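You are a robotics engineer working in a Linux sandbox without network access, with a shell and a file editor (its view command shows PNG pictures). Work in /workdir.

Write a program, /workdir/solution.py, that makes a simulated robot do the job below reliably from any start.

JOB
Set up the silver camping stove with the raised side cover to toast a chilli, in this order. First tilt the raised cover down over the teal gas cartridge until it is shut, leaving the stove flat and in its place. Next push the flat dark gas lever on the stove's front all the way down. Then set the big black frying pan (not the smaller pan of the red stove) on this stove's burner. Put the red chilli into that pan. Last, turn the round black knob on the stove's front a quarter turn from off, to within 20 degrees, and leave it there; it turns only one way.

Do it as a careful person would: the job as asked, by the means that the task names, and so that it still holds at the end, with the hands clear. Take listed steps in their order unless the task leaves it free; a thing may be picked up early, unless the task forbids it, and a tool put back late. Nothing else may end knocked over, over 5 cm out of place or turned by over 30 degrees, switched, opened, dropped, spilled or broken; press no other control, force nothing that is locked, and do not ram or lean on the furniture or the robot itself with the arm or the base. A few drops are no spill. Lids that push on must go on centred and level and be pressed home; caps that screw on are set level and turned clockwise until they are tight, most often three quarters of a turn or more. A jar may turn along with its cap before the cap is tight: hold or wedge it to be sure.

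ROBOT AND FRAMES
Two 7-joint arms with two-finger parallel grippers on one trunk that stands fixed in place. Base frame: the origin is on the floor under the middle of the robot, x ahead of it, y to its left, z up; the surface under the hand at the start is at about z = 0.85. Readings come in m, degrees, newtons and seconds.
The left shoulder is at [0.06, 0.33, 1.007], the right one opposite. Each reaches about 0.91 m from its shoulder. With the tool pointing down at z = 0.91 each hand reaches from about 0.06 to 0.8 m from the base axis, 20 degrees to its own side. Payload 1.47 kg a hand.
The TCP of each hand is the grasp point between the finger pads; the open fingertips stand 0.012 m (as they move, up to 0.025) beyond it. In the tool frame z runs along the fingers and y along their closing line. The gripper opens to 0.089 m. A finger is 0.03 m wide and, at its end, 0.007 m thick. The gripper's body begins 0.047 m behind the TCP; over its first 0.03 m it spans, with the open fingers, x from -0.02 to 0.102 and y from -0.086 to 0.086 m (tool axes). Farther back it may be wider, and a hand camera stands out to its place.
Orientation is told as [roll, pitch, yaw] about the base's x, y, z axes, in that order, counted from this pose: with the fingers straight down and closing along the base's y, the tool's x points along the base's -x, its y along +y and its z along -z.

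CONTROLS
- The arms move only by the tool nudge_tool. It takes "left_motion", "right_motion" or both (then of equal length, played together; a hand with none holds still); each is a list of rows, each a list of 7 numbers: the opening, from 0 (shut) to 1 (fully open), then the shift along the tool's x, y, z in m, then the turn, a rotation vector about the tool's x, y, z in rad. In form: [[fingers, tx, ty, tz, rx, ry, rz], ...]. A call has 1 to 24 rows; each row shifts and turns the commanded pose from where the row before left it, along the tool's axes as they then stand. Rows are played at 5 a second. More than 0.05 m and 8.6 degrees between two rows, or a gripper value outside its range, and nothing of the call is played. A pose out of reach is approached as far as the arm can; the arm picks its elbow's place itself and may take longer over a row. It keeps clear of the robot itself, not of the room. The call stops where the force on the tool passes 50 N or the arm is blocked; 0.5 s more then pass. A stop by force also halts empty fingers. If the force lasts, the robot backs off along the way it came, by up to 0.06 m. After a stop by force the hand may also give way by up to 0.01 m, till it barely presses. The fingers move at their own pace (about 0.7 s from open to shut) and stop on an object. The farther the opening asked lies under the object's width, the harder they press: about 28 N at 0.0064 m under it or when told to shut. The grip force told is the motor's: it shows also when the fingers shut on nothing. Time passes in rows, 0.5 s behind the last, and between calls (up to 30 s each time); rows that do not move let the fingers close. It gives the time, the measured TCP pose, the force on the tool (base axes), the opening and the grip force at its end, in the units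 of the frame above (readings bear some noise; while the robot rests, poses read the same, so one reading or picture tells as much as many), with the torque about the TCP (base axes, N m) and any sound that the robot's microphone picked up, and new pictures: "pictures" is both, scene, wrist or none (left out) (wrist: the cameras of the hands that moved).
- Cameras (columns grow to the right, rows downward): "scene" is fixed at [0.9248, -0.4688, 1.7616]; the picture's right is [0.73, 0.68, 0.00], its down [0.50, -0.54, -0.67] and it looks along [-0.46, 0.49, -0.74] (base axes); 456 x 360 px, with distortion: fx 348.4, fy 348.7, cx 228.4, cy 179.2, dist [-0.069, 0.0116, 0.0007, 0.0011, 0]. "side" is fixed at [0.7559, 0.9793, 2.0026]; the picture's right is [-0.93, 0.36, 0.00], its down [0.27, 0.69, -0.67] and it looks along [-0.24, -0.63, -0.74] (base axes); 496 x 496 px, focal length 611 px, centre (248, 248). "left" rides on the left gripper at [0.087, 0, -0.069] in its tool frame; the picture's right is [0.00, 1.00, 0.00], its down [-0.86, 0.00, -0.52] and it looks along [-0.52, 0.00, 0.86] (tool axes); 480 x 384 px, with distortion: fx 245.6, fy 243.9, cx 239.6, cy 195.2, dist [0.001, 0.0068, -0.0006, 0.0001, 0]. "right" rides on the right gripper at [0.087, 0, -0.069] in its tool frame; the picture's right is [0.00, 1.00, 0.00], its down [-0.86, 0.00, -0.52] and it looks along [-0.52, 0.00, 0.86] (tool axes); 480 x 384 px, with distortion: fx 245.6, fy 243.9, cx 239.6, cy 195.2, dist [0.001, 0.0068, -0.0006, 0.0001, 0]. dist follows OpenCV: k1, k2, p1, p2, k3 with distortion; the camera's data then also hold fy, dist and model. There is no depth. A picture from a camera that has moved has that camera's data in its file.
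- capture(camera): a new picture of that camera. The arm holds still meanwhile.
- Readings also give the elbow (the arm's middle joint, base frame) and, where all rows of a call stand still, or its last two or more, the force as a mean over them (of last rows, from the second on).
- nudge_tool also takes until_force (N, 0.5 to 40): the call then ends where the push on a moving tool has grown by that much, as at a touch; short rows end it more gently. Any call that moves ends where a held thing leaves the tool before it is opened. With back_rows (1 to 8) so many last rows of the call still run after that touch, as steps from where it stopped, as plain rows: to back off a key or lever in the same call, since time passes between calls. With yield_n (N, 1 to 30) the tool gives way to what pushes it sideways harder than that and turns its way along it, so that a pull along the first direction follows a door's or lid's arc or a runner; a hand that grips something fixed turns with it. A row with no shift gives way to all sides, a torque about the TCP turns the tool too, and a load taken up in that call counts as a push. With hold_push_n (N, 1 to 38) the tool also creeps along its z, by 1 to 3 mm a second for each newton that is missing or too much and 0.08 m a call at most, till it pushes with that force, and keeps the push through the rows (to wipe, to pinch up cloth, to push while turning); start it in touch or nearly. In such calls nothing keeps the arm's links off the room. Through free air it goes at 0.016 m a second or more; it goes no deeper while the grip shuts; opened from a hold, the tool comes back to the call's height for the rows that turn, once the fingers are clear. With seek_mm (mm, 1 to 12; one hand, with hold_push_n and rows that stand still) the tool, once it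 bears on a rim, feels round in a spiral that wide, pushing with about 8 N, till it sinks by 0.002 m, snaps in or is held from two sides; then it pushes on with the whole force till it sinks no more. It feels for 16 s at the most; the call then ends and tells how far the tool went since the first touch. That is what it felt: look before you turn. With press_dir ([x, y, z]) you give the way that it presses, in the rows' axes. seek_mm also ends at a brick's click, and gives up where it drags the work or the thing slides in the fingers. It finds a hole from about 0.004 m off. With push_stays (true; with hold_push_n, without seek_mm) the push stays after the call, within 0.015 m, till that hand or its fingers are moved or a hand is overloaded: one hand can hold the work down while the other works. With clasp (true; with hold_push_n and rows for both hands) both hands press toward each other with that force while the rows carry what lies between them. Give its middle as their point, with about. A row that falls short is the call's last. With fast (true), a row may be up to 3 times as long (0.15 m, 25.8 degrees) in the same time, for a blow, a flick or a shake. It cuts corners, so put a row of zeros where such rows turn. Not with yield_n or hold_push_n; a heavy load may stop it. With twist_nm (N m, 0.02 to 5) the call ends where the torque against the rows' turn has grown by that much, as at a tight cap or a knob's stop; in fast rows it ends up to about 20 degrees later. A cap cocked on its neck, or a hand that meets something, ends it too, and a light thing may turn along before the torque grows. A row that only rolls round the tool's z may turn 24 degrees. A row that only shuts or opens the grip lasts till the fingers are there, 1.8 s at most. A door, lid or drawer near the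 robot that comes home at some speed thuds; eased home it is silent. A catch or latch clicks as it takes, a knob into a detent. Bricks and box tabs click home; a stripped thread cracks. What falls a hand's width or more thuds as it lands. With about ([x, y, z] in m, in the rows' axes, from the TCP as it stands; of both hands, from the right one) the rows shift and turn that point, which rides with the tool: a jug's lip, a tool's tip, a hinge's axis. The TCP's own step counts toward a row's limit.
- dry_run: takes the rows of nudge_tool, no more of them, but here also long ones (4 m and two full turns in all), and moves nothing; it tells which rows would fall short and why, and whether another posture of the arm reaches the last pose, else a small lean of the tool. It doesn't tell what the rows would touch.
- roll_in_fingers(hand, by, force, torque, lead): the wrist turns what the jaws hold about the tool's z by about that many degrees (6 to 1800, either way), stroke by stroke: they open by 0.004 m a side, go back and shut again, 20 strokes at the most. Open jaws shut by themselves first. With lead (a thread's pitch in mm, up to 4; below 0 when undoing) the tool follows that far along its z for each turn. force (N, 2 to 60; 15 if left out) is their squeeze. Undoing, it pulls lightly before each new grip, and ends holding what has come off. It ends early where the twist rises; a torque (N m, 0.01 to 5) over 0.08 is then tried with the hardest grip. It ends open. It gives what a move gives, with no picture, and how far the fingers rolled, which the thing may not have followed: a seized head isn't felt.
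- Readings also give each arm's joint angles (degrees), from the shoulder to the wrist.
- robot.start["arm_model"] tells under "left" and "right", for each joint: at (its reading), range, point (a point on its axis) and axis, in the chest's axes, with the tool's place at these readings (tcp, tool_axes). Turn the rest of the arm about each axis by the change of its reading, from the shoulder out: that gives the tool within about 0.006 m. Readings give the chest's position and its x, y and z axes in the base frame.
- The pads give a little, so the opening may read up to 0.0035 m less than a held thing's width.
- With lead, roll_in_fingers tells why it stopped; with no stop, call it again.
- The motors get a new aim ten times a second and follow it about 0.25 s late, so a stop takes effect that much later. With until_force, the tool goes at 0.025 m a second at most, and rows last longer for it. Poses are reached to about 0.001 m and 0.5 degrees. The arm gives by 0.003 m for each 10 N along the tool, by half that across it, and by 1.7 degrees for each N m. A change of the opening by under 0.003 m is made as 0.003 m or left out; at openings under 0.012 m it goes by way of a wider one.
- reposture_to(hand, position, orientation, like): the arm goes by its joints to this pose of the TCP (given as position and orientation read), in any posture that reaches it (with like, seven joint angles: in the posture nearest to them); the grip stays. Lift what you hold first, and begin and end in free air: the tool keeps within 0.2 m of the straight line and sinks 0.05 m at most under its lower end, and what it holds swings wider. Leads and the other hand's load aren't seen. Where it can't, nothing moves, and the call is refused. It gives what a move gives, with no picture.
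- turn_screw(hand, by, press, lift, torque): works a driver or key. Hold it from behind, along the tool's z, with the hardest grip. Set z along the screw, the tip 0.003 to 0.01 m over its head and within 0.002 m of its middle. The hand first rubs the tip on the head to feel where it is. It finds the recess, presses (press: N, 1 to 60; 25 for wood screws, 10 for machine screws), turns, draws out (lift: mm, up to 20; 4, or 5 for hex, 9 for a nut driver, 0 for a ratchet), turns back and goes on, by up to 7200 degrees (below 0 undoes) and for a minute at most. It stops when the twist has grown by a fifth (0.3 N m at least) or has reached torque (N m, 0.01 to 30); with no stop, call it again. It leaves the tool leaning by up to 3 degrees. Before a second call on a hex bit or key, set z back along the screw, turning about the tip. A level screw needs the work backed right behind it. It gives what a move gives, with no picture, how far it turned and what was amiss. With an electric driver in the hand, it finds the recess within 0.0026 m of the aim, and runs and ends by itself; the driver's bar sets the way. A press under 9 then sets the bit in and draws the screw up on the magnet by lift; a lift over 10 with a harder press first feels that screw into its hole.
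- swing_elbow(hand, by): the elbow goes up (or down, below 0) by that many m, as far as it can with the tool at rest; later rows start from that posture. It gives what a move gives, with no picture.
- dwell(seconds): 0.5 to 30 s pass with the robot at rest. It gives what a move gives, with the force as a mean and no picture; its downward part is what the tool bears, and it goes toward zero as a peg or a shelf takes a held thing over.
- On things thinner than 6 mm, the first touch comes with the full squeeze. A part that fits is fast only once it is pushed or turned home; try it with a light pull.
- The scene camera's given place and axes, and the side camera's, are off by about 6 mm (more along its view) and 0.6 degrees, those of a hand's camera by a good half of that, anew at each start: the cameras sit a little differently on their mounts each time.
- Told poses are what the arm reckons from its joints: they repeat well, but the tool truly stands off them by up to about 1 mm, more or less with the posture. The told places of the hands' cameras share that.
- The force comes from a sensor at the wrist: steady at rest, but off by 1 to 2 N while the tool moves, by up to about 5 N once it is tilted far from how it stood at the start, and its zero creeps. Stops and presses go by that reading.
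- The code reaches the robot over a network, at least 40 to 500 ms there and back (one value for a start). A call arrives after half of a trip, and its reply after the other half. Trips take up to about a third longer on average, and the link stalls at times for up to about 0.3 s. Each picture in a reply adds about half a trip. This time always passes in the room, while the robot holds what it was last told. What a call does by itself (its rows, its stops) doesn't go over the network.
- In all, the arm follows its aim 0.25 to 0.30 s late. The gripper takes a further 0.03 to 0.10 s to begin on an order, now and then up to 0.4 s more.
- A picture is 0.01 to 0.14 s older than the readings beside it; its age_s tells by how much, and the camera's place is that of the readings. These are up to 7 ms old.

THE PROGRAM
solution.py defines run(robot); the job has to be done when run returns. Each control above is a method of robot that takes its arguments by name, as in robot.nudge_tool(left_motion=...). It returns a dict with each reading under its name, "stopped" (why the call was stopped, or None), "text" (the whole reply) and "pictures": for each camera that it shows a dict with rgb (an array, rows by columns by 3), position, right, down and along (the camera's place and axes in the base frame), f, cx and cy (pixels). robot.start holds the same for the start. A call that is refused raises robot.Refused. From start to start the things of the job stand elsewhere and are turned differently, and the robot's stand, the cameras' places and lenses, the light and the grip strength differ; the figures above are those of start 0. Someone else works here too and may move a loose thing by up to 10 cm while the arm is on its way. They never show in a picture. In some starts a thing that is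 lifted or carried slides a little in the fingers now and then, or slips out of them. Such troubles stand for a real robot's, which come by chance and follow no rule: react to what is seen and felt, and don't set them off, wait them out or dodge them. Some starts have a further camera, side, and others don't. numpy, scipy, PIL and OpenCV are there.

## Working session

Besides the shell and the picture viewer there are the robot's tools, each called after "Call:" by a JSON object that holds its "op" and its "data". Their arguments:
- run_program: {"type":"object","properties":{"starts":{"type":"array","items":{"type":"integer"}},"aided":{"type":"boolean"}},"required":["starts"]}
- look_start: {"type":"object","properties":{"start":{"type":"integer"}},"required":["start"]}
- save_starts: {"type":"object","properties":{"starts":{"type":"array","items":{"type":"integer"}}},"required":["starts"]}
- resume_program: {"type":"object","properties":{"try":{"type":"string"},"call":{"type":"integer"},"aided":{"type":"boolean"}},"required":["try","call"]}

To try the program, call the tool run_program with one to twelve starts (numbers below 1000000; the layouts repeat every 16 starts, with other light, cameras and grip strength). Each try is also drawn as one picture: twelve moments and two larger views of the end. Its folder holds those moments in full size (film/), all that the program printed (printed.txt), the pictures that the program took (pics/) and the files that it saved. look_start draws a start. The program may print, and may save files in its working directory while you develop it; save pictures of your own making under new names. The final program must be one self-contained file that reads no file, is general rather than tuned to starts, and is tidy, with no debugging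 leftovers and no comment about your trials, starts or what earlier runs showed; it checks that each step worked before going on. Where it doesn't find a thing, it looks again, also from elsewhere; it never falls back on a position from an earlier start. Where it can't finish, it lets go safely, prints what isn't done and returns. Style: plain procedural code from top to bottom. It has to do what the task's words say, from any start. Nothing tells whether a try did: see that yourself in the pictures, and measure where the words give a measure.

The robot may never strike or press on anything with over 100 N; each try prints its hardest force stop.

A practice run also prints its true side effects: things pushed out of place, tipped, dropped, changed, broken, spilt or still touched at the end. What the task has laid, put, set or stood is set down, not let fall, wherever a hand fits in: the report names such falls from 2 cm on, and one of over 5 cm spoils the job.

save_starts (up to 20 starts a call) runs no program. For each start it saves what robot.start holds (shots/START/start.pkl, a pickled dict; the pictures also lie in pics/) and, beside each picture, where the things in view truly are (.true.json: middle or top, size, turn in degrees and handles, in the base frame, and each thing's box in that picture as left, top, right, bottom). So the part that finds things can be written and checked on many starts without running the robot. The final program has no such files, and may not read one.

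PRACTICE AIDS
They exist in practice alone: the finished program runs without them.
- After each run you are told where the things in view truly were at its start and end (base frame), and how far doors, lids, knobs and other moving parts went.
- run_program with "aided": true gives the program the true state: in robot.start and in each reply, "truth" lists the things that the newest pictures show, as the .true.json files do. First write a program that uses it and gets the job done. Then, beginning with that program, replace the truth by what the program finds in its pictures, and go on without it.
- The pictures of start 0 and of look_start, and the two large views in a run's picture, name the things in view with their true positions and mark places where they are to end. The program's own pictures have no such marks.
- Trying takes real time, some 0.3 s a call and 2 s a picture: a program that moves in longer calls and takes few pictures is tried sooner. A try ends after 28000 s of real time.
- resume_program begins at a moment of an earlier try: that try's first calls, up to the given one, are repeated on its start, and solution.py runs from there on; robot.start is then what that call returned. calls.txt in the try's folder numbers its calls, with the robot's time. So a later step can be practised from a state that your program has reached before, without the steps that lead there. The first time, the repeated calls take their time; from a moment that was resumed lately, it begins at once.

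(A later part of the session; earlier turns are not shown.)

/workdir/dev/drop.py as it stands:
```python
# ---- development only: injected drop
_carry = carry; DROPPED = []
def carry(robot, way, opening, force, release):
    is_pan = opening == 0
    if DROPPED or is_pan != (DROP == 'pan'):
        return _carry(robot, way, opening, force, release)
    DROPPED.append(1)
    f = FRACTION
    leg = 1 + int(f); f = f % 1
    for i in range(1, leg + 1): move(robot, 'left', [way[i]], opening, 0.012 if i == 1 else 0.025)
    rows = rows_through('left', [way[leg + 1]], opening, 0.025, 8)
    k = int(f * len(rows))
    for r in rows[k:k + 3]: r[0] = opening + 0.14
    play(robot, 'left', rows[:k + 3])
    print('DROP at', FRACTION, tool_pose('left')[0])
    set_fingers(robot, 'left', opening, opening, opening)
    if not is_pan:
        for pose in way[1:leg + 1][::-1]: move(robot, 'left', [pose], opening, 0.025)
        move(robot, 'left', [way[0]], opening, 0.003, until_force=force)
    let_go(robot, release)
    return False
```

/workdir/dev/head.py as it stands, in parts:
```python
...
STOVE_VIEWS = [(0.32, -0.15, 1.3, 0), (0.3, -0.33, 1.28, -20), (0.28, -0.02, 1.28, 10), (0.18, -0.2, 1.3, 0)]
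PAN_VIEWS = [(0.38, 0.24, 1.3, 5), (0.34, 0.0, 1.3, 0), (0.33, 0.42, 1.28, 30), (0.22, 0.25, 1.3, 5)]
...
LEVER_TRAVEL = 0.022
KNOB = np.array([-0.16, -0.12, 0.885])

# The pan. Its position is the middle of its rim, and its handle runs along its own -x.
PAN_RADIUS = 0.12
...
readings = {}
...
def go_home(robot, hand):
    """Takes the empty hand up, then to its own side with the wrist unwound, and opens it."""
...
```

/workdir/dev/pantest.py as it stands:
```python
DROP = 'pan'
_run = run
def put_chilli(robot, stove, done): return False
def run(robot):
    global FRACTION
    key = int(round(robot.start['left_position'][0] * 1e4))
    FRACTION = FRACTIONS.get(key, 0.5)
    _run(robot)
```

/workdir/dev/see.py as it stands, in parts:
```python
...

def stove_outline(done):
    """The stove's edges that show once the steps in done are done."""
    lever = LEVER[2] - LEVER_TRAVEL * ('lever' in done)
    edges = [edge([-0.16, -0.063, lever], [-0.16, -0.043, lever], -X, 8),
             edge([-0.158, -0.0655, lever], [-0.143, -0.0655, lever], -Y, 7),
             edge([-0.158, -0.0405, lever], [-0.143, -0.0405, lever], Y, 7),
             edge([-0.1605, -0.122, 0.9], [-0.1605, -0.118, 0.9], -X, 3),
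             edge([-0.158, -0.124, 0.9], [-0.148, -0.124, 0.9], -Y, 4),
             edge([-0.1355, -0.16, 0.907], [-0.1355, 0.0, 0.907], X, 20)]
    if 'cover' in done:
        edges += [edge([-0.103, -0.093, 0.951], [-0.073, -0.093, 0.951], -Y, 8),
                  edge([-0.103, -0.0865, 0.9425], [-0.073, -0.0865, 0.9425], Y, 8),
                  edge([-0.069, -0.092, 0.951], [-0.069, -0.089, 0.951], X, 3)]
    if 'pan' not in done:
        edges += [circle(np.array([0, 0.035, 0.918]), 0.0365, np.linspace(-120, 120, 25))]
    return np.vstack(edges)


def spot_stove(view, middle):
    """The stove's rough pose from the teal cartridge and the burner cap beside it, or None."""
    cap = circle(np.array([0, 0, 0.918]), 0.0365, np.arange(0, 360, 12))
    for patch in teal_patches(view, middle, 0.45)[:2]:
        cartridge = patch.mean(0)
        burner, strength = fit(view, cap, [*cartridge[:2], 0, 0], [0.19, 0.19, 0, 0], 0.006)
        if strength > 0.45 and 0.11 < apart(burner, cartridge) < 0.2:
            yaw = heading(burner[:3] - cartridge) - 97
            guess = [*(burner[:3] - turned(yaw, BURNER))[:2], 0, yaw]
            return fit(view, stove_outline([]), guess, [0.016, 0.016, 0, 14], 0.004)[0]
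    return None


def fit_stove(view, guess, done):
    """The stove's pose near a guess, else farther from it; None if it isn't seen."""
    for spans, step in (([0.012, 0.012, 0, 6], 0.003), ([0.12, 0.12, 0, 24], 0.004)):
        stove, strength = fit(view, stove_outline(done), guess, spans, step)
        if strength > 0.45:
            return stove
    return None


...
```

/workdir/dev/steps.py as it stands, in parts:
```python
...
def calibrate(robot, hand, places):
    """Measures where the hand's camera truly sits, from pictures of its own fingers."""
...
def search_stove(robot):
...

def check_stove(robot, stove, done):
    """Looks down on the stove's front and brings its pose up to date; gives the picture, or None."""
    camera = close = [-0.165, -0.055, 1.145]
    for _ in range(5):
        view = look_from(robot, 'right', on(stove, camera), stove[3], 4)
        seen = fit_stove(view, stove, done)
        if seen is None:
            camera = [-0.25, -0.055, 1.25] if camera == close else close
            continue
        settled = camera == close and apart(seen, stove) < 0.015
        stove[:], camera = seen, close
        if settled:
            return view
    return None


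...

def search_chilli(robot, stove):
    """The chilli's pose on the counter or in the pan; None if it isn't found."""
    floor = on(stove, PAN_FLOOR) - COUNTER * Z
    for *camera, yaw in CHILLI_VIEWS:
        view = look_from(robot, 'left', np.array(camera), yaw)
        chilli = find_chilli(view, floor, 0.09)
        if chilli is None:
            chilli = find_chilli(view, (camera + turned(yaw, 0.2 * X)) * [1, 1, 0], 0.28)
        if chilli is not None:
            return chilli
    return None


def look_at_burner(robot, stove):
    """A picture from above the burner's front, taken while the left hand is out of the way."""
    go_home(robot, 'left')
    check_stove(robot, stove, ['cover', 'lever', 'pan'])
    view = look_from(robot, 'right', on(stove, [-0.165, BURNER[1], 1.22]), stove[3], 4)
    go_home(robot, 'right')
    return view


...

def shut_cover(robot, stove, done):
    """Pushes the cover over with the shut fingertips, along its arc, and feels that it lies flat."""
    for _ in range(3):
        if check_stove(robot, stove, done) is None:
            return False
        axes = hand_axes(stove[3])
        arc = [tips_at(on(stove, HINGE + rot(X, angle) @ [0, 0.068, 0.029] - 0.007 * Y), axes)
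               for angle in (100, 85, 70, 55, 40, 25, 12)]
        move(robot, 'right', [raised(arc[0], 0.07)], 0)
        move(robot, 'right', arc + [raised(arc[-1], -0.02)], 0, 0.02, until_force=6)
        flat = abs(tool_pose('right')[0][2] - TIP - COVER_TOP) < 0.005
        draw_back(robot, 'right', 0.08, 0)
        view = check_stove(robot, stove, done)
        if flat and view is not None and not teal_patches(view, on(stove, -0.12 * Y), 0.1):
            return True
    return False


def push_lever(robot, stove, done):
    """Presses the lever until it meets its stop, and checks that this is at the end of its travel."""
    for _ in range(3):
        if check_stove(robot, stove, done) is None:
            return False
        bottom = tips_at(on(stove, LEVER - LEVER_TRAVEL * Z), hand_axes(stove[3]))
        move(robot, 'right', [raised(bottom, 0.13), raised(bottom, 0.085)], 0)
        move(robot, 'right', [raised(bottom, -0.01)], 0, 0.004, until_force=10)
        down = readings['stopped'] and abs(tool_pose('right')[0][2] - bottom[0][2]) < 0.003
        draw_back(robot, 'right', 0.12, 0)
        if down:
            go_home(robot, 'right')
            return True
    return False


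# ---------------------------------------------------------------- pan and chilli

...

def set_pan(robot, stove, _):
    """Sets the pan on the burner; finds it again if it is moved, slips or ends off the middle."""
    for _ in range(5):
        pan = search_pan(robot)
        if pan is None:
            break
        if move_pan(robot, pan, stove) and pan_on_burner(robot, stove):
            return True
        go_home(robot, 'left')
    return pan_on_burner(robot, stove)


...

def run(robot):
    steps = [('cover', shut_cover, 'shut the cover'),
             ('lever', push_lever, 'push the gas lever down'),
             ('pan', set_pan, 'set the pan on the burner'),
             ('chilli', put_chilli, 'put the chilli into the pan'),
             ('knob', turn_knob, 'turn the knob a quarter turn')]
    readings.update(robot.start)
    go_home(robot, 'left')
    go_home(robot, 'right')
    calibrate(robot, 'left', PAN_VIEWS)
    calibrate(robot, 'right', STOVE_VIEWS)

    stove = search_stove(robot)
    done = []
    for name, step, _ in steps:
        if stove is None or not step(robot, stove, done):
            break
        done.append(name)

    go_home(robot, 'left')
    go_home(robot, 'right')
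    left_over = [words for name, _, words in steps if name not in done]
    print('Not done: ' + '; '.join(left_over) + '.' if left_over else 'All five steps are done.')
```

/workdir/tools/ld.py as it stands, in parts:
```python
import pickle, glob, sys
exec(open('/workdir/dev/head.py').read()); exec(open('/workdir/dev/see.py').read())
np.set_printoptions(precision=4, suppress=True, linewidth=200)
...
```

```bash
cd /workdir && python3 - <<'E'
s=open('dev/head.py').read()
s=s.replace("KNOB = np.array([-0.16, -0.12, 0.885])\n","KNOB = np.array([-0.16, -0.12, 0.885])\nUNTOUCHED, COVER_SHUT, PAN_ON = range(3)        # how the stove looks as the job goes on\n")
open('dev/head.py','w').write(s)
s=open('dev/see.py').read()
s=s.replace("def stove_outline(done):","def stove_outline(stage):").replace('''"""The stove's edges that show once the steps in done are done."""''','''"""The stove's edges that show at a stage of the job."""''')
s=s.replace("('lever' in done)","(stage == PAN_ON)").replace("if 'cover' in done:","if stage != UNTOUCHED:").replace("if 'pan' not in done:","if stage != PAN_ON:")
s=s.replace("stove_outline([])","stove_outline(UNTOUCHED)").replace("def fit_stove(view, guess, done)","def fit_stove(view, guess, stage)").replace("stove_outline(done)","stove_outline(stage)")
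open('dev/see.py','w').write(s)
s=open('dev/steps.py').read()
s=s.replace("def check_stove(robot, stove, done)","def check_stove(robot, stove, stage)").replace("fit_stove(view, stove, done)","fit_stove(view, stove, stage)").replace("['cover', 'lever', 'pan']","PAN_ON")
a=s.index("def shut_cover"); b=s.index("def push_lever"); c=s.index("# ---------------------------------------------------------------- pan and chilli")
s=s[:a]+s[a:b].replace("check_stove(robot, stove, done)","check_stove(robot, stove, UNTOUCHED)")+s[b:c].replace("check_stove(robot, stove, done)","check_stove(robot, stove, COVER_SHUT)")+s[c:].replace("check_stove(robot, stove, done)","check_stove(robot, stove, PAN_ON)")
s=s.replace("(robot, stove, done):","(robot, stove):").replace("(robot, stove, _):","(robot, stove):")
a=s.index("def run(robot)")
s=s[:a]+'''def run(robot):
    steps = [(shut_cover, 'shut the cover'),
             (push_lever, 'push the gas lever down'),
             (set_pan, 'set the pan on the burner'),
             (put_chilli, 'put the chilli into the pan'),
             (turn_knob, 'turn the knob a quarter turn')]
    readings.update(robot.start)
    go_home(robot, 'left')
    go_home(robot, 'right')
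    calibrate(robot, 'left', PAN_VIEWS)
    calibrate(robot, 'right', STOVE_VIEWS)

    stove = search_stove(robot)
    while stove is not None and steps and steps[0][0](robot, stove):
        steps.pop(0)

    go_home(robot, 'left')
    go_home(robot, 'right')
    print('Not done: %s.' % '; '.join(words for _, words in steps) if steps else 'All five steps are done.')
'''
open('dev/steps.py','w').write(s)
s=open('dev/pantest.py').read().replace("(robot, stove, done)","(robot, stove)"); open('dev/pantest.py','w').write(s)
E
cat dev/head.py dev/see.py dev/steps.py dev/tail.py dev/drop.py dev/fr.py dev/pantest.py > solution.py && python3 -c "import solution" && rm -f log.txt; grep -n "done" dev/see.py dev/steps.py
```

```text
dev/steps.py:382:    print('Not done: %s.' % '; '.join(words for _, words in steps) if steps else 'All five steps are done.')
```

Call:
{"op": "run_program", "data": {"starts": [4,5,7,12], "aided": true}}

```text
start 4: the program ran to its end; ended at 141 s after 93 calls; force stops 0; side effects: none; picture: runs/018_start4/film.png
truly, at the start (base frame, m): silver stove cartridge cover middle [0.469, -0.261, 0.96], turned to 70.1 degrees (shut 0.0, open 110.0); silver stove gas lever middle [0.342, -0.122, 0.898], slid to 0.0 (shut 0.0, open 0.022); frying pan middle [0.485, 0.25, 0.884], turned 180.0 degrees; silver stove ring top [0.501, -0.056, 0.931], turned 172.0 degrees; chilli middle [0.701, 0.473, 0.86], turned 38.0 degrees; silver stove knob middle [0.335, -0.188, 0.885], turned to 0.0 degrees (shut 0.0, open 140.0); silver stove middle [0.496, -0.09, 0.894], turned 172.0 degrees; silver stove gas valve middle [0.378, -0.195, 0.895], slid to 0.0 (shut 0.0, open 0.011); gas cartridge middle [0.479, -0.209, 0.902],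 turned -20.0 degrees; silver stove cartridge clamp middle [0.583, -0.224, 0.908], slid to 0.0 (shut 0.0, open 0.012)
truly, at the end (base frame, m): silver stove cartridge cover middle [0.476, -0.21, 0.934], turned to -0.0 degrees (shut 0.0, open 110.0); silver stove gas lever middle [0.342, -0.121, 0.876], slid to 0.022 (shut 0.0, open 0.022); frying pan middle [0.41, -0.054, 0.965], turned 176.0 degrees; silver stove ring top [0.501, -0.056, 0.931], turned 172.0 degrees; chilli middle [0.701, 0.473, 0.86], turned 38.0 degrees; silver stove knob middle [0.335, -0.188, 0.885], turned to 0.0 degrees (shut 0.0, open 140.0); silver stove middle [0.496, -0.09, 0.894], turned 172.0 degrees; wooden spoon middle [0.43, 0.5, 0.858], turned -85.0 degrees; lemongrass stalk middle [0.569, -0.479, 0.858], turned 167.0 degrees
truly, parts that move: silver stove cartridge cover turns from 0 (shut) to 110 (open) degrees: 70.1 at the start, -0 to 70.1 on the way, -0 at the end; silver stove gas lever slides from 0 (shut) to 22 (open) mm: 0 at the start, 0 to 22 on the way, 22 at the end; silver stove knob turns from 0 (shut) to 140 (open) degrees: 0 at the start, 0 to 0 on the way, 0 at the end; silver stove gas valve slides from 0 (shut) to 11 (open) mm: 0 at the start, 0 to 11 on the way, 11 at the end; silver stove cartridge clamp slides from 0 (shut) to 12 (open) mm: 0 at the start, 0 to 12.2 on the way, 12.2 at the end
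DROP at 0.45 [0.4296 0.1247 1.0106]
Not done: put the chilli into the pan; turn the knob a quarter turn.

start 5: the program ran to its end; ended at 127 s after 96 calls; force stops 0; side effects: none; picture: runs/018_start5/film.png
truly, at the start (base frame, m): silver stove cartridge cover middle [0.612, -0.266, 0.96], turned to 70.0 degrees (shut 0.0, open 110.0); silver stove gas lever middle [0.467, -0.146, 0.898], slid to 0.0 (shut 0.0, open 0.022); frying pan middle [0.535, 0.25, 0.884], turned 180.0 degrees; silver stove ring top [0.615, -0.058, 0.931], turned 180.0 degrees; chilli middle [0.791, 0.324, 0.86], turned 101.0 degrees; silver stove knob middle [0.47, -0.213, 0.885], turned to 0.0 degrees (shut 0.0, open 140.0); silver stove middle [0.615, -0.093, 0.894], turned 180.0 degrees; chopping block middle [0.638, -0.705, 0.87], turned 180.0 degrees
truly, at the end (base frame, m): silver stove cartridge cover middle [0.612, -0.215, 0.934], turned to -0.0 degrees (shut 0.0, open 110.0); silver stove gas lever middle [0.467, -0.146, 0.876], slid to 0.022 (shut 0.0, open 0.022); frying pan middle [0.56, 0.147, 0.884], turned -145.0 degrees; silver stove ring top [0.615, -0.058, 0.931], turned 180.0 degrees; chilli middle [0.791, 0.324, 0.86], turned 101.0 degrees; silver stove knob middle [0.47, -0.213, 0.885], turned to 0.0 degrees (shut 0.0, open 140.0); silver stove middle [0.615, -0.093, 0.894], turned 180.0 degrees; silver stove gas valve middle [0.524, -0.213, 0.895], slid to 0.011 (shut 0.0, open 0.011); gas cartridge middle [0.616, -0.213, 0.902], turned 63.0 degrees; wooden spoon middle [0.48, 0.5, 0.858], turned -85.0 degrees
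truly, parts that move: silver stove cartridge cover turns from 0 (shut) to 110 (open) degrees: 70 at the start, -0 to 70 on the way, -0 at the end; silver stove gas lever slides from 0 (shut) to 22 (open) mm: 0 at the start, 0 to 22 on the way, 22 at the end; silver stove knob turns from 0 (shut) to 140 (open) degrees: 0 at the start, 0 to 0 on the way, 0 at the end; silver stove gas valve slides from 0 (shut) to 11 (open) mm: 0 at the start, 0 to 11 on the way, 11 at the end; silver stove cartridge clamp slides from 0 (shut) to 12 (open) mm: 0 at the start, 0 to 12.2 on the way, 12.2 at the end
DROP at 0.55 [0.5133 0.0661 1.0121]
Not done: set the pan on the burner; put the chilli into the pan; turn the knob a quarter turn.

start 7: the program ran to its end; ended at 135 s after 93 calls; force stops 0; side effects: none; picture: runs/018_start7/film.png
truly, at the start (base frame, m): silver stove cartridge cover middle [0.492, -0.266, 0.96], turned to 70.1 degrees (shut 0.0, open 110.0); silver stove gas lever middle [0.351, -0.14, 0.898], slid to 0.0 (shut 0.0, open 0.022); frying pan middle [0.435, 0.25, 0.884], turned 180.0 degrees; silver stove ring top [0.503, -0.058, 0.931], turned 178.0 degrees; chilli middle [0.733, 0.462, 0.86], turned -83.0 degrees; silver stove knob middle [0.351, -0.207, 0.885], turned to 0.0 degrees (shut 0.0, open 140.0); silver stove middle [0.501, -0.093, 0.894], turned 178.0 degrees; chopping block middle [0.538, -0.705, 0.87], turned 180.0 degrees; lemongrass stalk middle [0.529, -0.514, 0.857], turned 172.0 degrees; lemongrass stalk middle [0.519, -0.479, 0.858], turned 167.0 degrees
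truly, at the end (base frame, m): silver stove cartridge cover middle [0.494, -0.214, 0.934], turned to -0.0 degrees (shut 0.0, open 110.0); silver stove gas lever middle [0.351, -0.14, 0.876], slid to 0.022 (shut 0.0, open 0.022); frying pan middle [0.416, -0.063, 0.965], turned 179.0 degrees; silver stove ring top [0.503, -0.058, 0.931], turned 178.0 degrees; chilli middle [0.733, 0.462, 0.86], turned -83.0 degrees; silver stove knob middle [0.351, -0.207, 0.885], turned to 0.0 degrees (shut 0.0, open 140.0); silver stove middle [0.501, -0.093, 0.894], turned 178.0 degrees; silver stove gas valve middle [0.406, -0.209, 0.895], slid to 0.011 (shut 0.0, open 0.011); gas cartridge middle [0.497, -0.213, 0.902], turned 37.0 degrees; silver stove cartridge clamp middle [0.59, -0.217, 0.908], slid to 0.0122 (shut 0.0, open 0.012); lemongrass stalk middle [0.519, -0.479, 0.858], turned 167.0 degrees; wooden spoon middle [0.38, 0.5, 0.858], turned -85.0 degrees; lemongrass stalk middle [0.529, -0.514, 0.857], turned 172.0 degrees
truly, parts that move: silver stove cartridge cover turns from 0 (shut) to 110 (open) degrees: 70.1 at the start, -0 to 70.1 on the way, -0 at the end; silver stove gas lever slides from 0 (shut) to 22 (open) mm: 0 at the start, 0 to 22 on the way, 22 at the end; silver stove knob turns from 0 (shut) to 140 (open) degrees: 0 at the start, 0 to 0 on the way, 0 at the end; silver stove gas valve slides from 0 (shut) to 11 (open) mm: 0 at the start, 0 to 11 on the way, 11 at the end; silver stove cartridge clamp slides from 0 (shut) to 12 (open) mm: 0 at the start, 0 to 12.2 on the way, 12.2 at the end
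DROP at 0.68 [0.4048 0.0454 1.0127]
Not done: put the chilli into the pan; turn the knob a quarter turn.

start 12: the program ran to its end; ended at 133 s after 101 calls; force stops 0; side effects: none; picture: runs/018_start12/film.png
truly, at the start (base frame, m): silver stove cartridge cover middle [0.562, -0.316, 0.96], turned to 70.0 degrees (shut 0.0, open 110.0); silver stove gas lever middle [0.417, -0.196, 0.898], slid to 0.0 (shut 0.0, open 0.022); frying pan middle [0.485, 0.2, 0.884], turned 180.0 degrees; silver stove ring top [0.565, -0.108, 0.931], turned 180.0 degrees; chilli middle [0.72, 0.454, 0.86], turned -148.0 degrees; silver stove knob middle [0.42, -0.263, 0.885], turned to 0.0 degrees (shut 0.0, open 140.0); silver stove middle [0.565, -0.143, 0.894], turned 180.0 degrees; silver stove gas valve middle [0.463, -0.263, 0.895], slid to 0.0 (shut 0.0, open 0.011); gas cartridge middle [0.565, -0.263, 0.902], turned 7.0 degrees
truly, at the end (base frame, m): silver stove cartridge cover middle [0.562, -0.265, 0.934], turned to -0.0 degrees (shut 0.0, open 110.0); silver stove gas lever middle [0.417, -0.196, 0.876], slid to 0.022 (shut 0.0, open 0.022); frying pan middle [0.479, -0.115, 0.965], turned -176.0 degrees; silver stove ring top [0.565, -0.108, 0.931], turned 180.0 degrees; chilli middle [0.72, 0.454, 0.86], turned -148.0 degrees; silver stove knob middle [0.42, -0.263, 0.885], turned to 0.0 degrees (shut 0.0, open 140.0); silver stove middle [0.565, -0.143, 0.894], turned 180.0 degrees; silver stove gas valve middle [0.474, -0.263, 0.895], slid to 0.011 (shut 0.0, open 0.011); gas cartridge middle [0.566, -0.263, 0.902], turned -70.0 degrees; wooden spoon middle [0.43, 0.45, 0.858], turned -85.0 degrees; silver stove cartridge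 clamp middle [0.658, -0.263, 0.908], slid to 0.0122 (shut 0.0, open 0.012); tongs middle [0.534, 0.493, 0.865], turned -95.0 degrees
truly, parts that move: silver stove cartridge cover turns from 0 (shut) to 110 (open) degrees: 70 at the start, -0 to 70 on the way, -0 at the end; silver stove gas lever slides from 0 (shut) to 22 (open) mm: 0 at the start, 0 to 22 on the way, 22 at the end; silver stove knob turns from 0 (shut) to 140 (open) degrees: 0 at the start, 0 to 0 on the way, 0 at the end; silver stove gas valve slides from 0 (shut) to 11 (open) mm: 0 at the start, 0 to 11 on the way, 11 at the end; silver stove cartridge clamp slides from 0 (shut) to 12 (open) mm: 0 at the start, 0 to 12.2 on the way, 12.2 at the end
DROP at 0.82 [ 0.4615 -0.0568  1.013 ]
Not done: put the chilli into the pan; turn the knob a quarter turn.
```

```bash
cd /workdir && ls && ls dev tools runs | head -120 && wc -l dev/*.py
```

```text
dev
pics
runs
shots
solution.py
start0
tools
view
dev:
drop.py
e1.py
e2.py
e3.py
e4.py
e5.py
e6.py
e7.py
e8.py
fr.py
head.py
head1.py
lib0.py
pantest.py
see.py
see1.py
solution_v1.py
steps.py
steps0.py
steps1.py
tail.py
vis.py

runs:
002_start1
003_start1
004_start1
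005_start1
006_start1
007_start1
008_start1
009_start3
010_start1
012_start0
012_start9
013_start11
013_start14
013_start2
013_start3
013_start4
013_start5
013_start6
013_start7
014_start0
014_start3
015_start17
015_start18
015_start20
015_start21
015_start22
015_start23
015_start24
015_start25
016_start19
016_start23
016_start26
016_start27
016_start28
016_start29
016_start30
016_start31
017_start1
017_start12
017_start2
017_start4
017_start5
017_start7
018_start12
018_start4
018_start5
018_start7

tools:
dump.py
geo.py
ld.py
mont.py
mount.py
scan.py
sh.py
shots.py
    21 dev/drop.py
    20 dev/e1.py
    46 dev/e2.py
    14 dev/e3.py
    26 dev/e4.py
    61 dev/e5.py
    22 dev/e6.py
    25 dev/e7.py
    23 dev/e8.py
     1 dev/fr.py
   179 dev/head.py
   177 dev/head1.py
    55 dev/lib0.py
     8 dev/pantest.py
   254 dev/see.py
   222 dev/see1.py
   763 dev/solution_v1.py
   382 dev/steps.py
   136 dev/steps0.py
   364 dev/steps1.py
    36 dev/tail.py
    35 dev/vis.py
  2870 total
```

```bash
cd /workdir && cat dev/head.py dev/see.py
```

```text
"""Sets up the silver camping stove: cover, gas lever, frying pan, chilli, knob.

The right hand works the stove, the left hand carries the pan and the chilli, and everything
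is found with the hand cameras. The pose of the stove or the chilli is [x, y, lift, yaw]: its
place in the base frame, how far above the counter it lies, and its turn in degrees. The pose
of a tool or of the pan is a pair (position, axes).
"""
import itertools

import cv2
import numpy as np
from scipy.spatial.transform import Rotation

X, Y, Z = np.eye(3)
COUNTER = 0.85

# The robot.
DOWN = np.diag([-1.0, 1.0, -1.0])               # tool axes with the fingers straight down
TIP = 0.0245                                    # shut fingertips beyond the TCP
FULL_GAP = 0.0888
CAMERA = np.array([0.087, 0.0, -0.069])
SHOULDER = {'left': np.array([0.06, 0.33, 0.0]), 'right': np.array([0.06, -0.33, 0.0])}
HOME = {'left': ([0.42, 0.27, 1.22], 15, [10, 0, 0, 85, 0, 100, -155]),
        'right': ([0.36, -0.33, 1.2], -25, [30, 0, -30, 85, 0, 95, -155])}

# Camera places (x, y, z, yaw) from which the hands look over the counter.
STOVE_VIEWS = [(0.32, -0.15, 1.3, 0), (0.3, -0.33, 1.28, -20), (0.28, -0.02, 1.28, 10), (0.18, -0.2, 1.3, 0)]
PAN_VIEWS = [(0.38, 0.24, 1.3, 5), (0.34, 0.0, 1.3, 0), (0.33, 0.42, 1.28, 30), (0.22, 0.25, 1.3, 5)]
CHILLI_VIEWS = [(0.5, 0.38, 1.2, 25), (0.5, 0.22, 1.2, 5), (0.4, 0.0, 1.24, -5), (0.33, 0.3, 1.25, 15),
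                (0.42, 0.52, 1.2, 45), (0.58, 0.33, 1.12, 15)]

# The stove, in its own frame: x toward its back, y to its left, z above the floor.
BURNER = np.array([0.0, 0.035, 0.931])
HINGE = np.array([0.0, -0.166, 0.91])
COVER_TOP = 0.9425
LEVER = np.array([-0.158, -0.053, 0.901])
LEVER_TRAVEL = 0.022
KNOB = np.array([-0.16, -0.12, 0.885])
UNTOUCHED, COVER_SHUT, PAN_ON = range(3)        # how the stove looks as the job goes on

# The pan. Its position is the middle of its rim, and its handle runs along its own -x.
PAN_RADIUS = 0.12
PAN_HEIGHT = 0.042
PAN_FLOOR = BURNER + 0.004 * Z                  # once on the burner, in the stove's frame
CARRY_HEIGHT = 1.017

readings = {}
mount_error = {'left': np.zeros(3), 'right': np.zeros(3)}


# ---------------------------------------------------------------- geometry

def rot(axis, degrees):
    return Rotation.from_rotvec(np.radians(degrees) * np.asarray(axis, float)).as_matrix()


def heading(vector):
    return np.degrees(np.arctan2(vector[1], vector[0]))


def turned(yaw, points):
    """Points turned about z; a column of yaws gives one set of points for each."""
    cos, sin = np.cos(np.radians(yaw)), np.sin(np.radians(yaw))
    x, y, z = np.moveaxis(np.asarray(points, float), -1, 0)
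    return np.stack(np.broadcast_arrays(cos * x - sin * y, sin * x + cos * y, z), -1)


def on(thing, points):
    """Points of a thing's own frame in the base frame."""
    return thing[:3] + turned(thing[3], points)


def apart(first, second):
    return np.linalg.norm(first[:2] - second[:2])


def hand_axes(yaw, lean=0, toward=0):
    """Tool axes with the fingers down, leaning so that they point toward a heading."""
    return rot(turned(toward, Y), -lean) @ rot(Z, yaw) @ DOWN


def tips_at(point, axes):
    """The tool pose that has the shut fingertips at a point."""
    return point - TIP * axes[:, 2], axes


def drawn_back(pose, distance):
    return pose[0] - distance * pose[1][:, 2], pose[1]


def raised(pose, height):
    return pose[0] + height * Z, pose[1]


# ---------------------------------------------------------------- moving

def tool_pose(hand):
    turn = Rotation.from_euler('xyz', readings[hand + '_orientation'], degrees=True)
    return np.array(readings[hand + '_position']), turn.as_matrix() @ DOWN


def rows_through(hand, poses, opening, step, turn):
    position, axes = tool_pose(hand)
    rows = []
    for goal, goal_axes in poses:
        spin = Rotation.from_matrix(axes.T @ goal_axes).as_rotvec()
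        count = int(max(np.linalg.norm(goal - position) / step, np.degrees(np.linalg.norm(spin)) / turn)) + 1
        for _ in range(count):
            shift = axes.T @ (goal - position) / count
            rows.append([float(value) for value in (opening, *shift, *(spin / count))])
            axes = axes @ Rotation.from_rotvec(spin / count).as_matrix()
        position = goal
    return rows


def play(robot, hand, rows, **options):
    """Plays the rows; tells whether they ran to their end."""
    for first in range(0, len(rows), 24):
        readings.update(robot.nudge_tool(**{hand + '_motion': rows[first:first + 24]}, **options))
        if readings['stopped']:
            return False
    return True


def move(robot, hand, poses, opening, step=0.04, **options):
    """Moves the TCP through (position, axes) poses; tells whether it got to the last."""
    finished = play(robot, hand, rows_through(hand, poses, opening, step, 8), **options)
    return finished and np.linalg.norm(tool_pose(hand)[0] - poses[-1][0]) < 0.012


def set_fingers(robot, hand, *openings):
    play(robot, hand, [[float(opening), 0, 0, 0, 0, 0, 0] for opening in openings])


def draw_back(robot, hand, distance, opening):
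    return move(robot, hand, [drawn_back(tool_pose(hand), distance)], opening, 0.015)


def in_reach(robot, hand, poses):
    rows = rows_through(hand, poses, 1, 1.0, 90)
    return 'fall short' not in robot.dry_run(**{hand + '_motion': rows})['text']


def go_home(robot, hand):
    """Takes the empty hand up, then to its own side with the wrist unwound, and opens it."""
    position, yaw, posture = HOME[hand]
    tcp, axes = tool_pose(hand)
    if tcp[2] < 1.12:
        above = [min(0.55, apart(tcp, SHOULDER[hand])), 0, 1.13]
        opening = np.clip(readings[hand + '_finger_gap'] / FULL_GAP, 0, 1)
        move(robot, hand, [(SHOULDER[hand] + turned(heading(tcp - SHOULDER[hand]), above), axes)], opening)
    try:
        readings.update(robot.reposture_to(hand=hand, position=position, orientation=[0, 0, yaw], like=posture))
    except robot.Refused:
        print('The %s arm keeps its posture.' % hand)
    move(robot, hand, [(np.array(position), hand_axes(yaw))], 1)


def look(robot, hand):
    """A new picture from a hand's camera, with the camera's place corrected."""
    view = dict(robot.capture(camera=hand)['pictures'][hand])
    view['position'] = view['position'] + tool_pose(hand)[1] @ mount_error[hand]
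    return view


def look_from(robot, hand, camera, yaw, pitch=0):
    """Brings the open hand's camera to a place and looks.

    Pitch turns the view toward the robot; the hand leans outward instead where it must, to reach.
    """
    for lean in range(0, 31, 6):
        axes = hand_axes(yaw, lean - pitch, yaw)
        goal = [(camera - axes @ CAMERA, axes)]
        if in_reach(robot, hand, goal):
            break
    move(robot, hand, goal, 1)
    return look(robot, hand)


# ---------------------------------------------------------------- seeing

def project(view, points):
    local = (points - view['position']) @ np.array([view['right'], view['down'], view['along']]).T
    depth = np.maximum(local[..., 2], 1e-3)
    x, y = np.clip(local[..., 0] / depth, -2, 2), np.clip(local[..., 1] / depth, -2, 2)
    k1, k2, p1, p2, k3 = view.get('dist', np.zeros(5))
    r2 = x * x + y * y
    radial = 1 + r2 * (k1 + r2 * (k2 + r2 * k3))
    u = x * radial + 2 * p1 * x * y + p2 * (r2 + 2 * x * x)
    v = y * radial + 2 * p2 * x * y + p1 * (r2 + 2 * y * y)
    return np.stack([view['f'] * u + view['cx'], view.get('fy', view['f']) * v + view['cy']], -1)


def sample(image, pixels):
    """The image's values at these pixels; NaN outside it."""
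    return cv2.remap(image.astype(np.float32), pixels.astype(np.float32), None, cv2.INTER_LINEAR,
                     borderValue=(np.nan,) * 4)


def plan(view, middle, half, cell):
    """The picture laid onto a level square around a point: the places of its cells and their colours."""
    ticks = np.arange(-half, half, cell)
    x, y = np.meshgrid(ticks, ticks, indexing='ij')
    places = middle + np.stack([x, y, 0 * x], -1)
    return places, np.nan_to_num(sample(view['rgb'], project(view, places)))


def edge(start, end, bright, count):
    """Points along a straight edge, each with the way toward the edge's brighter side."""
    return np.hstack([np.linspace(start, end, count), np.tile(bright, (count, 1))])


def circle(middle, radius, angles):
    """Points along the edge of a dark, level disc."""
    outward = turned(np.asarray(angles, float), X)
    return np.hstack([middle + radius * outward, outward])


def edge_strength(view, points, bright, width):
    """For each row of edge points, how clearly the picture shows that edge, from -1 to 1."""
    pixels = project(view, points)
    across = project(view, points + 1e-3 * bright) - pixels
    across *= width / (np.linalg.norm(across, axis=-1, keepdims=True) + 1e-9)
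    gray = cv2.GaussianBlur(view['rgb'].astype(np.float32).mean(2), (0, 0), width / 2)
    light, dark = sample(gray, pixels + across), sample(gray, pixels - across)
    return np.nan_to_num(np.tanh(3 * (light - dark) / (light + dark + 20))).mean(1)


def fit(view, outline, guess, spans, step):
    """The [x, y, z, yaw] within spans of the guess at which an outline matches best, and its edge strength."""
    pose, spans = np.array(guess, float), np.array(spans, float)
    points, bright = outline[:, :3], outline[:, 3:]
    distance = np.linalg.norm(on(pose, points.mean(0)) - view['position'])
    while True:
        steps = step * np.array([1, 1, 1, 400])
        ticks = [size * np.arange(-round(span / size), round(span / size) + 1) for span, size in zip(spans, steps)]
        poses = pose + np.array(list(itertools.product(*ticks)))
        width = max(1.3, 0.9 * step * view['f'] / distance)
        strengths = np.concatenate([
            edge_strength(view, part[:, None, :3] + turned(part[:, 3:], points), turned(part[:, 3:], bright), width)
            for part in np.array_split(poses, len(poses) // 2000 + 1)])
        pose = poses[strengths.argmax()]
        if step < 0.0004:
            return pose, strengths.max()
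        spans, step = 1.5 * steps * (spans > 0), step / 2


def finger_outline():
    """The open fingers' outline in the tool frame, as the hand's camera sees it."""
    edges = []
    for side in (-1, 1):
        inner, outer = side * FULL_GAP / 2, side * 0.052
        edges += [edge([0.016, side * 0.0472, 0.0111], [0.016, side * 0.051, 0.0111], Z, 10),
                  edge([0.016, outer, 0.009], [0.016, outer + side * 0.0005, -0.007], side * Y, 10),
                  edge([0.012, inner, 0.0105], [-0.008, inner, 0.0105], -side * Y, 10),
                  edge([-0.0125, inner, 0.0055], [-0.0125, inner, -0.0095], -side * Y, 10)]
    return np.vstack(edges)


def mount_offset(views, poses):
    """How far a hand's camera sits from its told place, in tool axes, judged by its own fingers.

    The brightest value of several pictures keeps the fingers dark and clears what lies behind them.
    """
    view = dict(views[0], rgb=np.max([each['rgb'] for each in views], axis=0))
    view['position'] = np.mean([axes.T @ (each['position'] - tcp) for each, (tcp, axes) in zip(views, poses)], 0)
    for name in ('right', 'down', 'along'):
        view[name] = np.mean([axes.T @ each[name] for each, (_, axes) in zip(views, poses)], 0)
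    fingers, strength = fit(view, finger_outline(), [0, 0, 0, 0], [0.016, 0.014, 0.018, 0], 0.002)
    return -fingers[:3], strength


def colours(rgb):
    """Red, green and blue, balanced so that the steel counter is grey."""
    rgb = cv2.GaussianBlur(rgb.astype(np.float32), (0, 0), 0.8)
    low, high = rgb.min(2), rgb.max(2)
    steel = rgb[(low > 35) & (high < 235) & (high - low < 0.25 * high)]
    cast = np.median(steel / steel.mean(1, keepdims=True), 0) if len(steel) else np.ones(3)
    return np.moveaxis(rgb / cast, 2, 0)


def blobs(mask, places, least):
    """The places of each connected patch with at least so many cells, largest first."""
    count, labels, stats, _ = cv2.connectedComponentsWithStats(mask.astype(np.uint8))
    order = sorted(range(1, count), key=lambda label: -stats[label, cv2.CC_STAT_AREA])
    return [places[labels == label] for label in order if stats[label, cv2.CC_STAT_AREA] >= least]


def teal_patches(view, middle, half):
    places, rgb = plan(view, np.array([*middle[:2], 0.925]), half, 0.003)
    red, green, blue = colours(rgb)
    teal = (green > 1.4 * red + 8) & (blue > 1.15 * red + 4) & (green > 0.95 * blue)
    return blobs(teal, places, 120)


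def stove_outline(stage):
    """The stove's edges that show at a stage of the job."""
    lever = LEVER[2] - LEVER_TRAVEL * (stage == PAN_ON)
    edges = [edge([-0.16, -0.063, lever], [-0.16, -0.043, lever], -X, 8),
             edge([-0.158, -0.0655, lever], [-0.143, -0.0655, lever], -Y, 7),
             edge([-0.158, -0.0405, lever], [-0.143, -0.0405, lever], Y, 7),
             edge([-0.1605, -0.122, 0.9], [-0.1605, -0.118, 0.9], -X, 3),
             edge([-0.158, -0.124, 0.9], [-0.148, -0.124, 0.9], -Y, 4),
             edge([-0.1355, -0.16, 0.907], [-0.1355, 0.0, 0.907], X, 20)]
    if stage != UNTOUCHED:
        edges += [edge([-0.103, -0.093, 0.951], [-0.073, -0.093, 0.951], -Y, 8),
                  edge([-0.103, -0.0865, 0.9425], [-0.073, -0.0865, 0.9425], Y, 8),
                  edge([-0.069, -0.092, 0.951], [-0.069, -0.089, 0.951], X, 3)]
    if stage != PAN_ON:
        edges += [circle(np.array([0, 0.035, 0.918]), 0.0365, np.linspace(-120, 120, 25))]
    return np.vstack(edges)


def spot_stove(view, middle):
    """The stove's rough pose from the teal cartridge and the burner cap beside it, or None."""
    cap = circle(np.array([0, 0, 0.918]), 0.0365, np.arange(0, 360, 12))
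    for patch in teal_patches(view, middle, 0.45)[:2]:
        cartridge = patch.mean(0)
        burner, strength = fit(view, cap, [*cartridge[:2], 0, 0], [0.19, 0.19, 0, 0], 0.006)
        if strength > 0.45 and 0.11 < apart(burner, cartridge) < 0.2:
            yaw = heading(burner[:3] - cartridge) - 97
            guess = [*(burner[:3] - turned(yaw, BURNER))[:2], 0, yaw]
            return fit(view, stove_outline(UNTOUCHED), guess, [0.016, 0.016, 0, 14], 0.004)[0]
    return None


def fit_stove(view, guess, stage):
    """The stove's pose near a guess, else farther from it; None if it isn't seen."""
    for spans, step in (([0.012, 0.012, 0, 6], 0.003), ([0.12, 0.12, 0, 24], 0.004)):
        stove, strength = fit(view, stove_outline(stage), guess, spans, step)
        if strength > 0.45:
            return stove
    return None


def rim_outline():
    return circle(np.zeros(3), 0.1155, np.arange(0, 360, 6))


def rim_strength(view, middles, axes, width):
    points, bright = np.hsplit(rim_outline(), 2)
    turn = np.swapaxes(axes, -1, -2)
    return edge_strength(view, middles[:, None] + points @ turn, bright @ turn, width)


def fit_level_rim(view, guess, spans):
    """The middle of the pan's rim within spans of a guess, and its edge strength."""
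    pose, strength = fit(view, rim_outline(), [*guess, 0], [*spans, 0], 0.01)
    return pose[:3], strength


def fit_tilted_rim(views, guess):
    """The rim's pose at any height and tilt, from several pictures, and its edge strength."""
    random = np.random.default_rng(0)
    mean, spread = np.array([*guess, 0, 0, 0]), np.diag([0.02, 0.02, 0.03, 0.25, 0.25, 0]) ** 2
    for width in np.geomspace(9, 1.3, 20):
        tries = random.multivariate_normal(mean, spread, 1500)
        tilts = Rotation.from_rotvec(tries[:, 3:]).as_matrix()
        strengths = np.mean([rim_strength(view, tries[:, :3], tilts, width) for view in views], 0)
        best = tries[strengths.argsort()[-60:]]
        mean, spread = best.mean(0), 2 * np.cov(best.T)
    return (mean[:3], Rotation.from_rotvec(mean[3:]).as_matrix()), strengths.max()


def shows_pan_at(view, pan):
    ticks = np.linspace(-0.006, 0.006, 7)
    middles = pan[0] + np.array(list(itertools.product(ticks, ticks, [0])))
    return rim_strength(view, middles, pan[1], 3).max() > 0.2


def handle_yaw(views, rim):
    """The pan's turn within its rim, from the dark bar of its handle; None if that isn't seen."""
    yaws = np.arange(-180.0, 180.0)
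    bar = np.linspace([-0.155, 0, -0.006], [-0.235, 0, 0.002], 12)
    strengths = np.zeros(len(yaws))
    for view in views:
        value = cv2.GaussianBlur(view['rgb'].max(2), (0, 0), 0.8)
        lines = [sample(value, project(view, rim[0] + turned(yaws[:, None], bar + offset * Y) @ rim[1].T))
                 for offset in (-0.017, 0.017, -0.0065, 0.0065)]
        beside, dark = np.min(lines[:2], 0), np.max(lines[2:], 0)
        strengths += np.nan_to_num((beside - dark) / (beside + dark + 20)).mean(1)
    return yaws[strengths.argmax()] if strengths.max() > 0.05 else None


def find_chilli(view, middle, half, needs_cap=True):
    """The chilli within half of a point on a surface, or None.

    Its pose is that of the thick part behind the cap, with the yaw toward the stem. The green cap
    at the end of the red body tells it from other red things.
    """
    cell = 0.0015
    places, rgb = plan(view, np.array([*middle[:2], COUNTER + middle[2] + 0.009]), half + 0.05, cell)
    red, green, blue = colours(rgb)
    redness = (red > 1.5 * np.maximum(green, blue) + 6).astype(np.float32)
    greenness = np.clip(np.minimum(green - red, green - blue) / (green + 20) - 0.015, 0, 0.1)
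    ticks = np.arange(-30, 31) * cell
    patch = np.stack([*np.meshgrid(ticks, ticks, indexing='ij'), np.zeros((61, 61))], -1)
    near = np.abs(places - middle[:3])[..., :2].max(2) < half
    best = (0, None, None)
    for yaw in range(0, 360, 10):
        along, across, _ = np.moveaxis(turned(-yaw, patch), -1, 0)
        body = (along > -0.045) & (along < 0) & (abs(across) < 0.005)
        cap = (along > 0) & (along < 0.025) & (abs(across) < 0.008)
        shape = cv2.filter2D(redness, -1, body / body.sum() - cap / cap.sum())
        capped = cv2.filter2D(greenness, -1, cap / cap.sum())
        score = (shape + np.minimum(40 * capped, 0.2)) * near * (shape > 0.55) * ((capped > 0.003) | (not needs_cap))
        index = np.unravel_index(score.argmax(), score.shape)
        if score[index] > best[0]:
            best = (score[index], places[index], yaw)
    _, neck, yaw = best
    if neck is None:
        return None
    body = turned(-yaw, places[redness > 0] - neck)
    body = body[(body[:, 0] > -0.04) & (body[:, 0] < -0.003) & (abs(body[:, 1]) < 0.014)]
    slope, aside = np.polyfit(body[:, 0] + 0.013, body[:, 1], 1)
    return np.array([*(neck + turned(yaw, [-0.013, aside, 0]))[:2], middle[2], yaw + np.degrees(np.arctan(slope))])


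def knob_angle(view, stove):
    """How far the knob's white pointer stands from OFF, in degrees; None if it isn't seen."""
    tries = np.array(list(itertools.product(np.arange(-10, 146, 2), np.arange(-3, 3.1, 0.5), np.arange(-4, 4.1, 0.5))))
    angle, centre = np.radians(tries[:, :1, None]), KNOB + 1e-3 * (tries[:, 1:2, None] * Y + tries[:, 2:, None] * Z)
    outward, across = np.sin(angle) * Y + np.cos(angle) * Z, np.cos(angle) * Y - np.sin(angle) * Z
    pointer = centre + np.linspace(0.005, 0.0135, 7)[:, None] * outward
    gray = view['rgb'].mean(2)
    lines = [sample(gray, project(view, on(stove, pointer + offset * across)))
             for offset in (-0.0007, 0.0007, -0.0022, 0.0022)]
    hub = sample(gray, project(view, on(stove, centre)))
    line, around = (lines[0] + lines[1]) / 2, (lines[2] + lines[3] + hub) / 3
    strengths = np.nan_to_num((line - around) / (line + around + 40)).mean(1)
    return np.median(tries[strengths > 0.9 * strengths.max(), 0]) if strengths.max() > 0.15 else None
```

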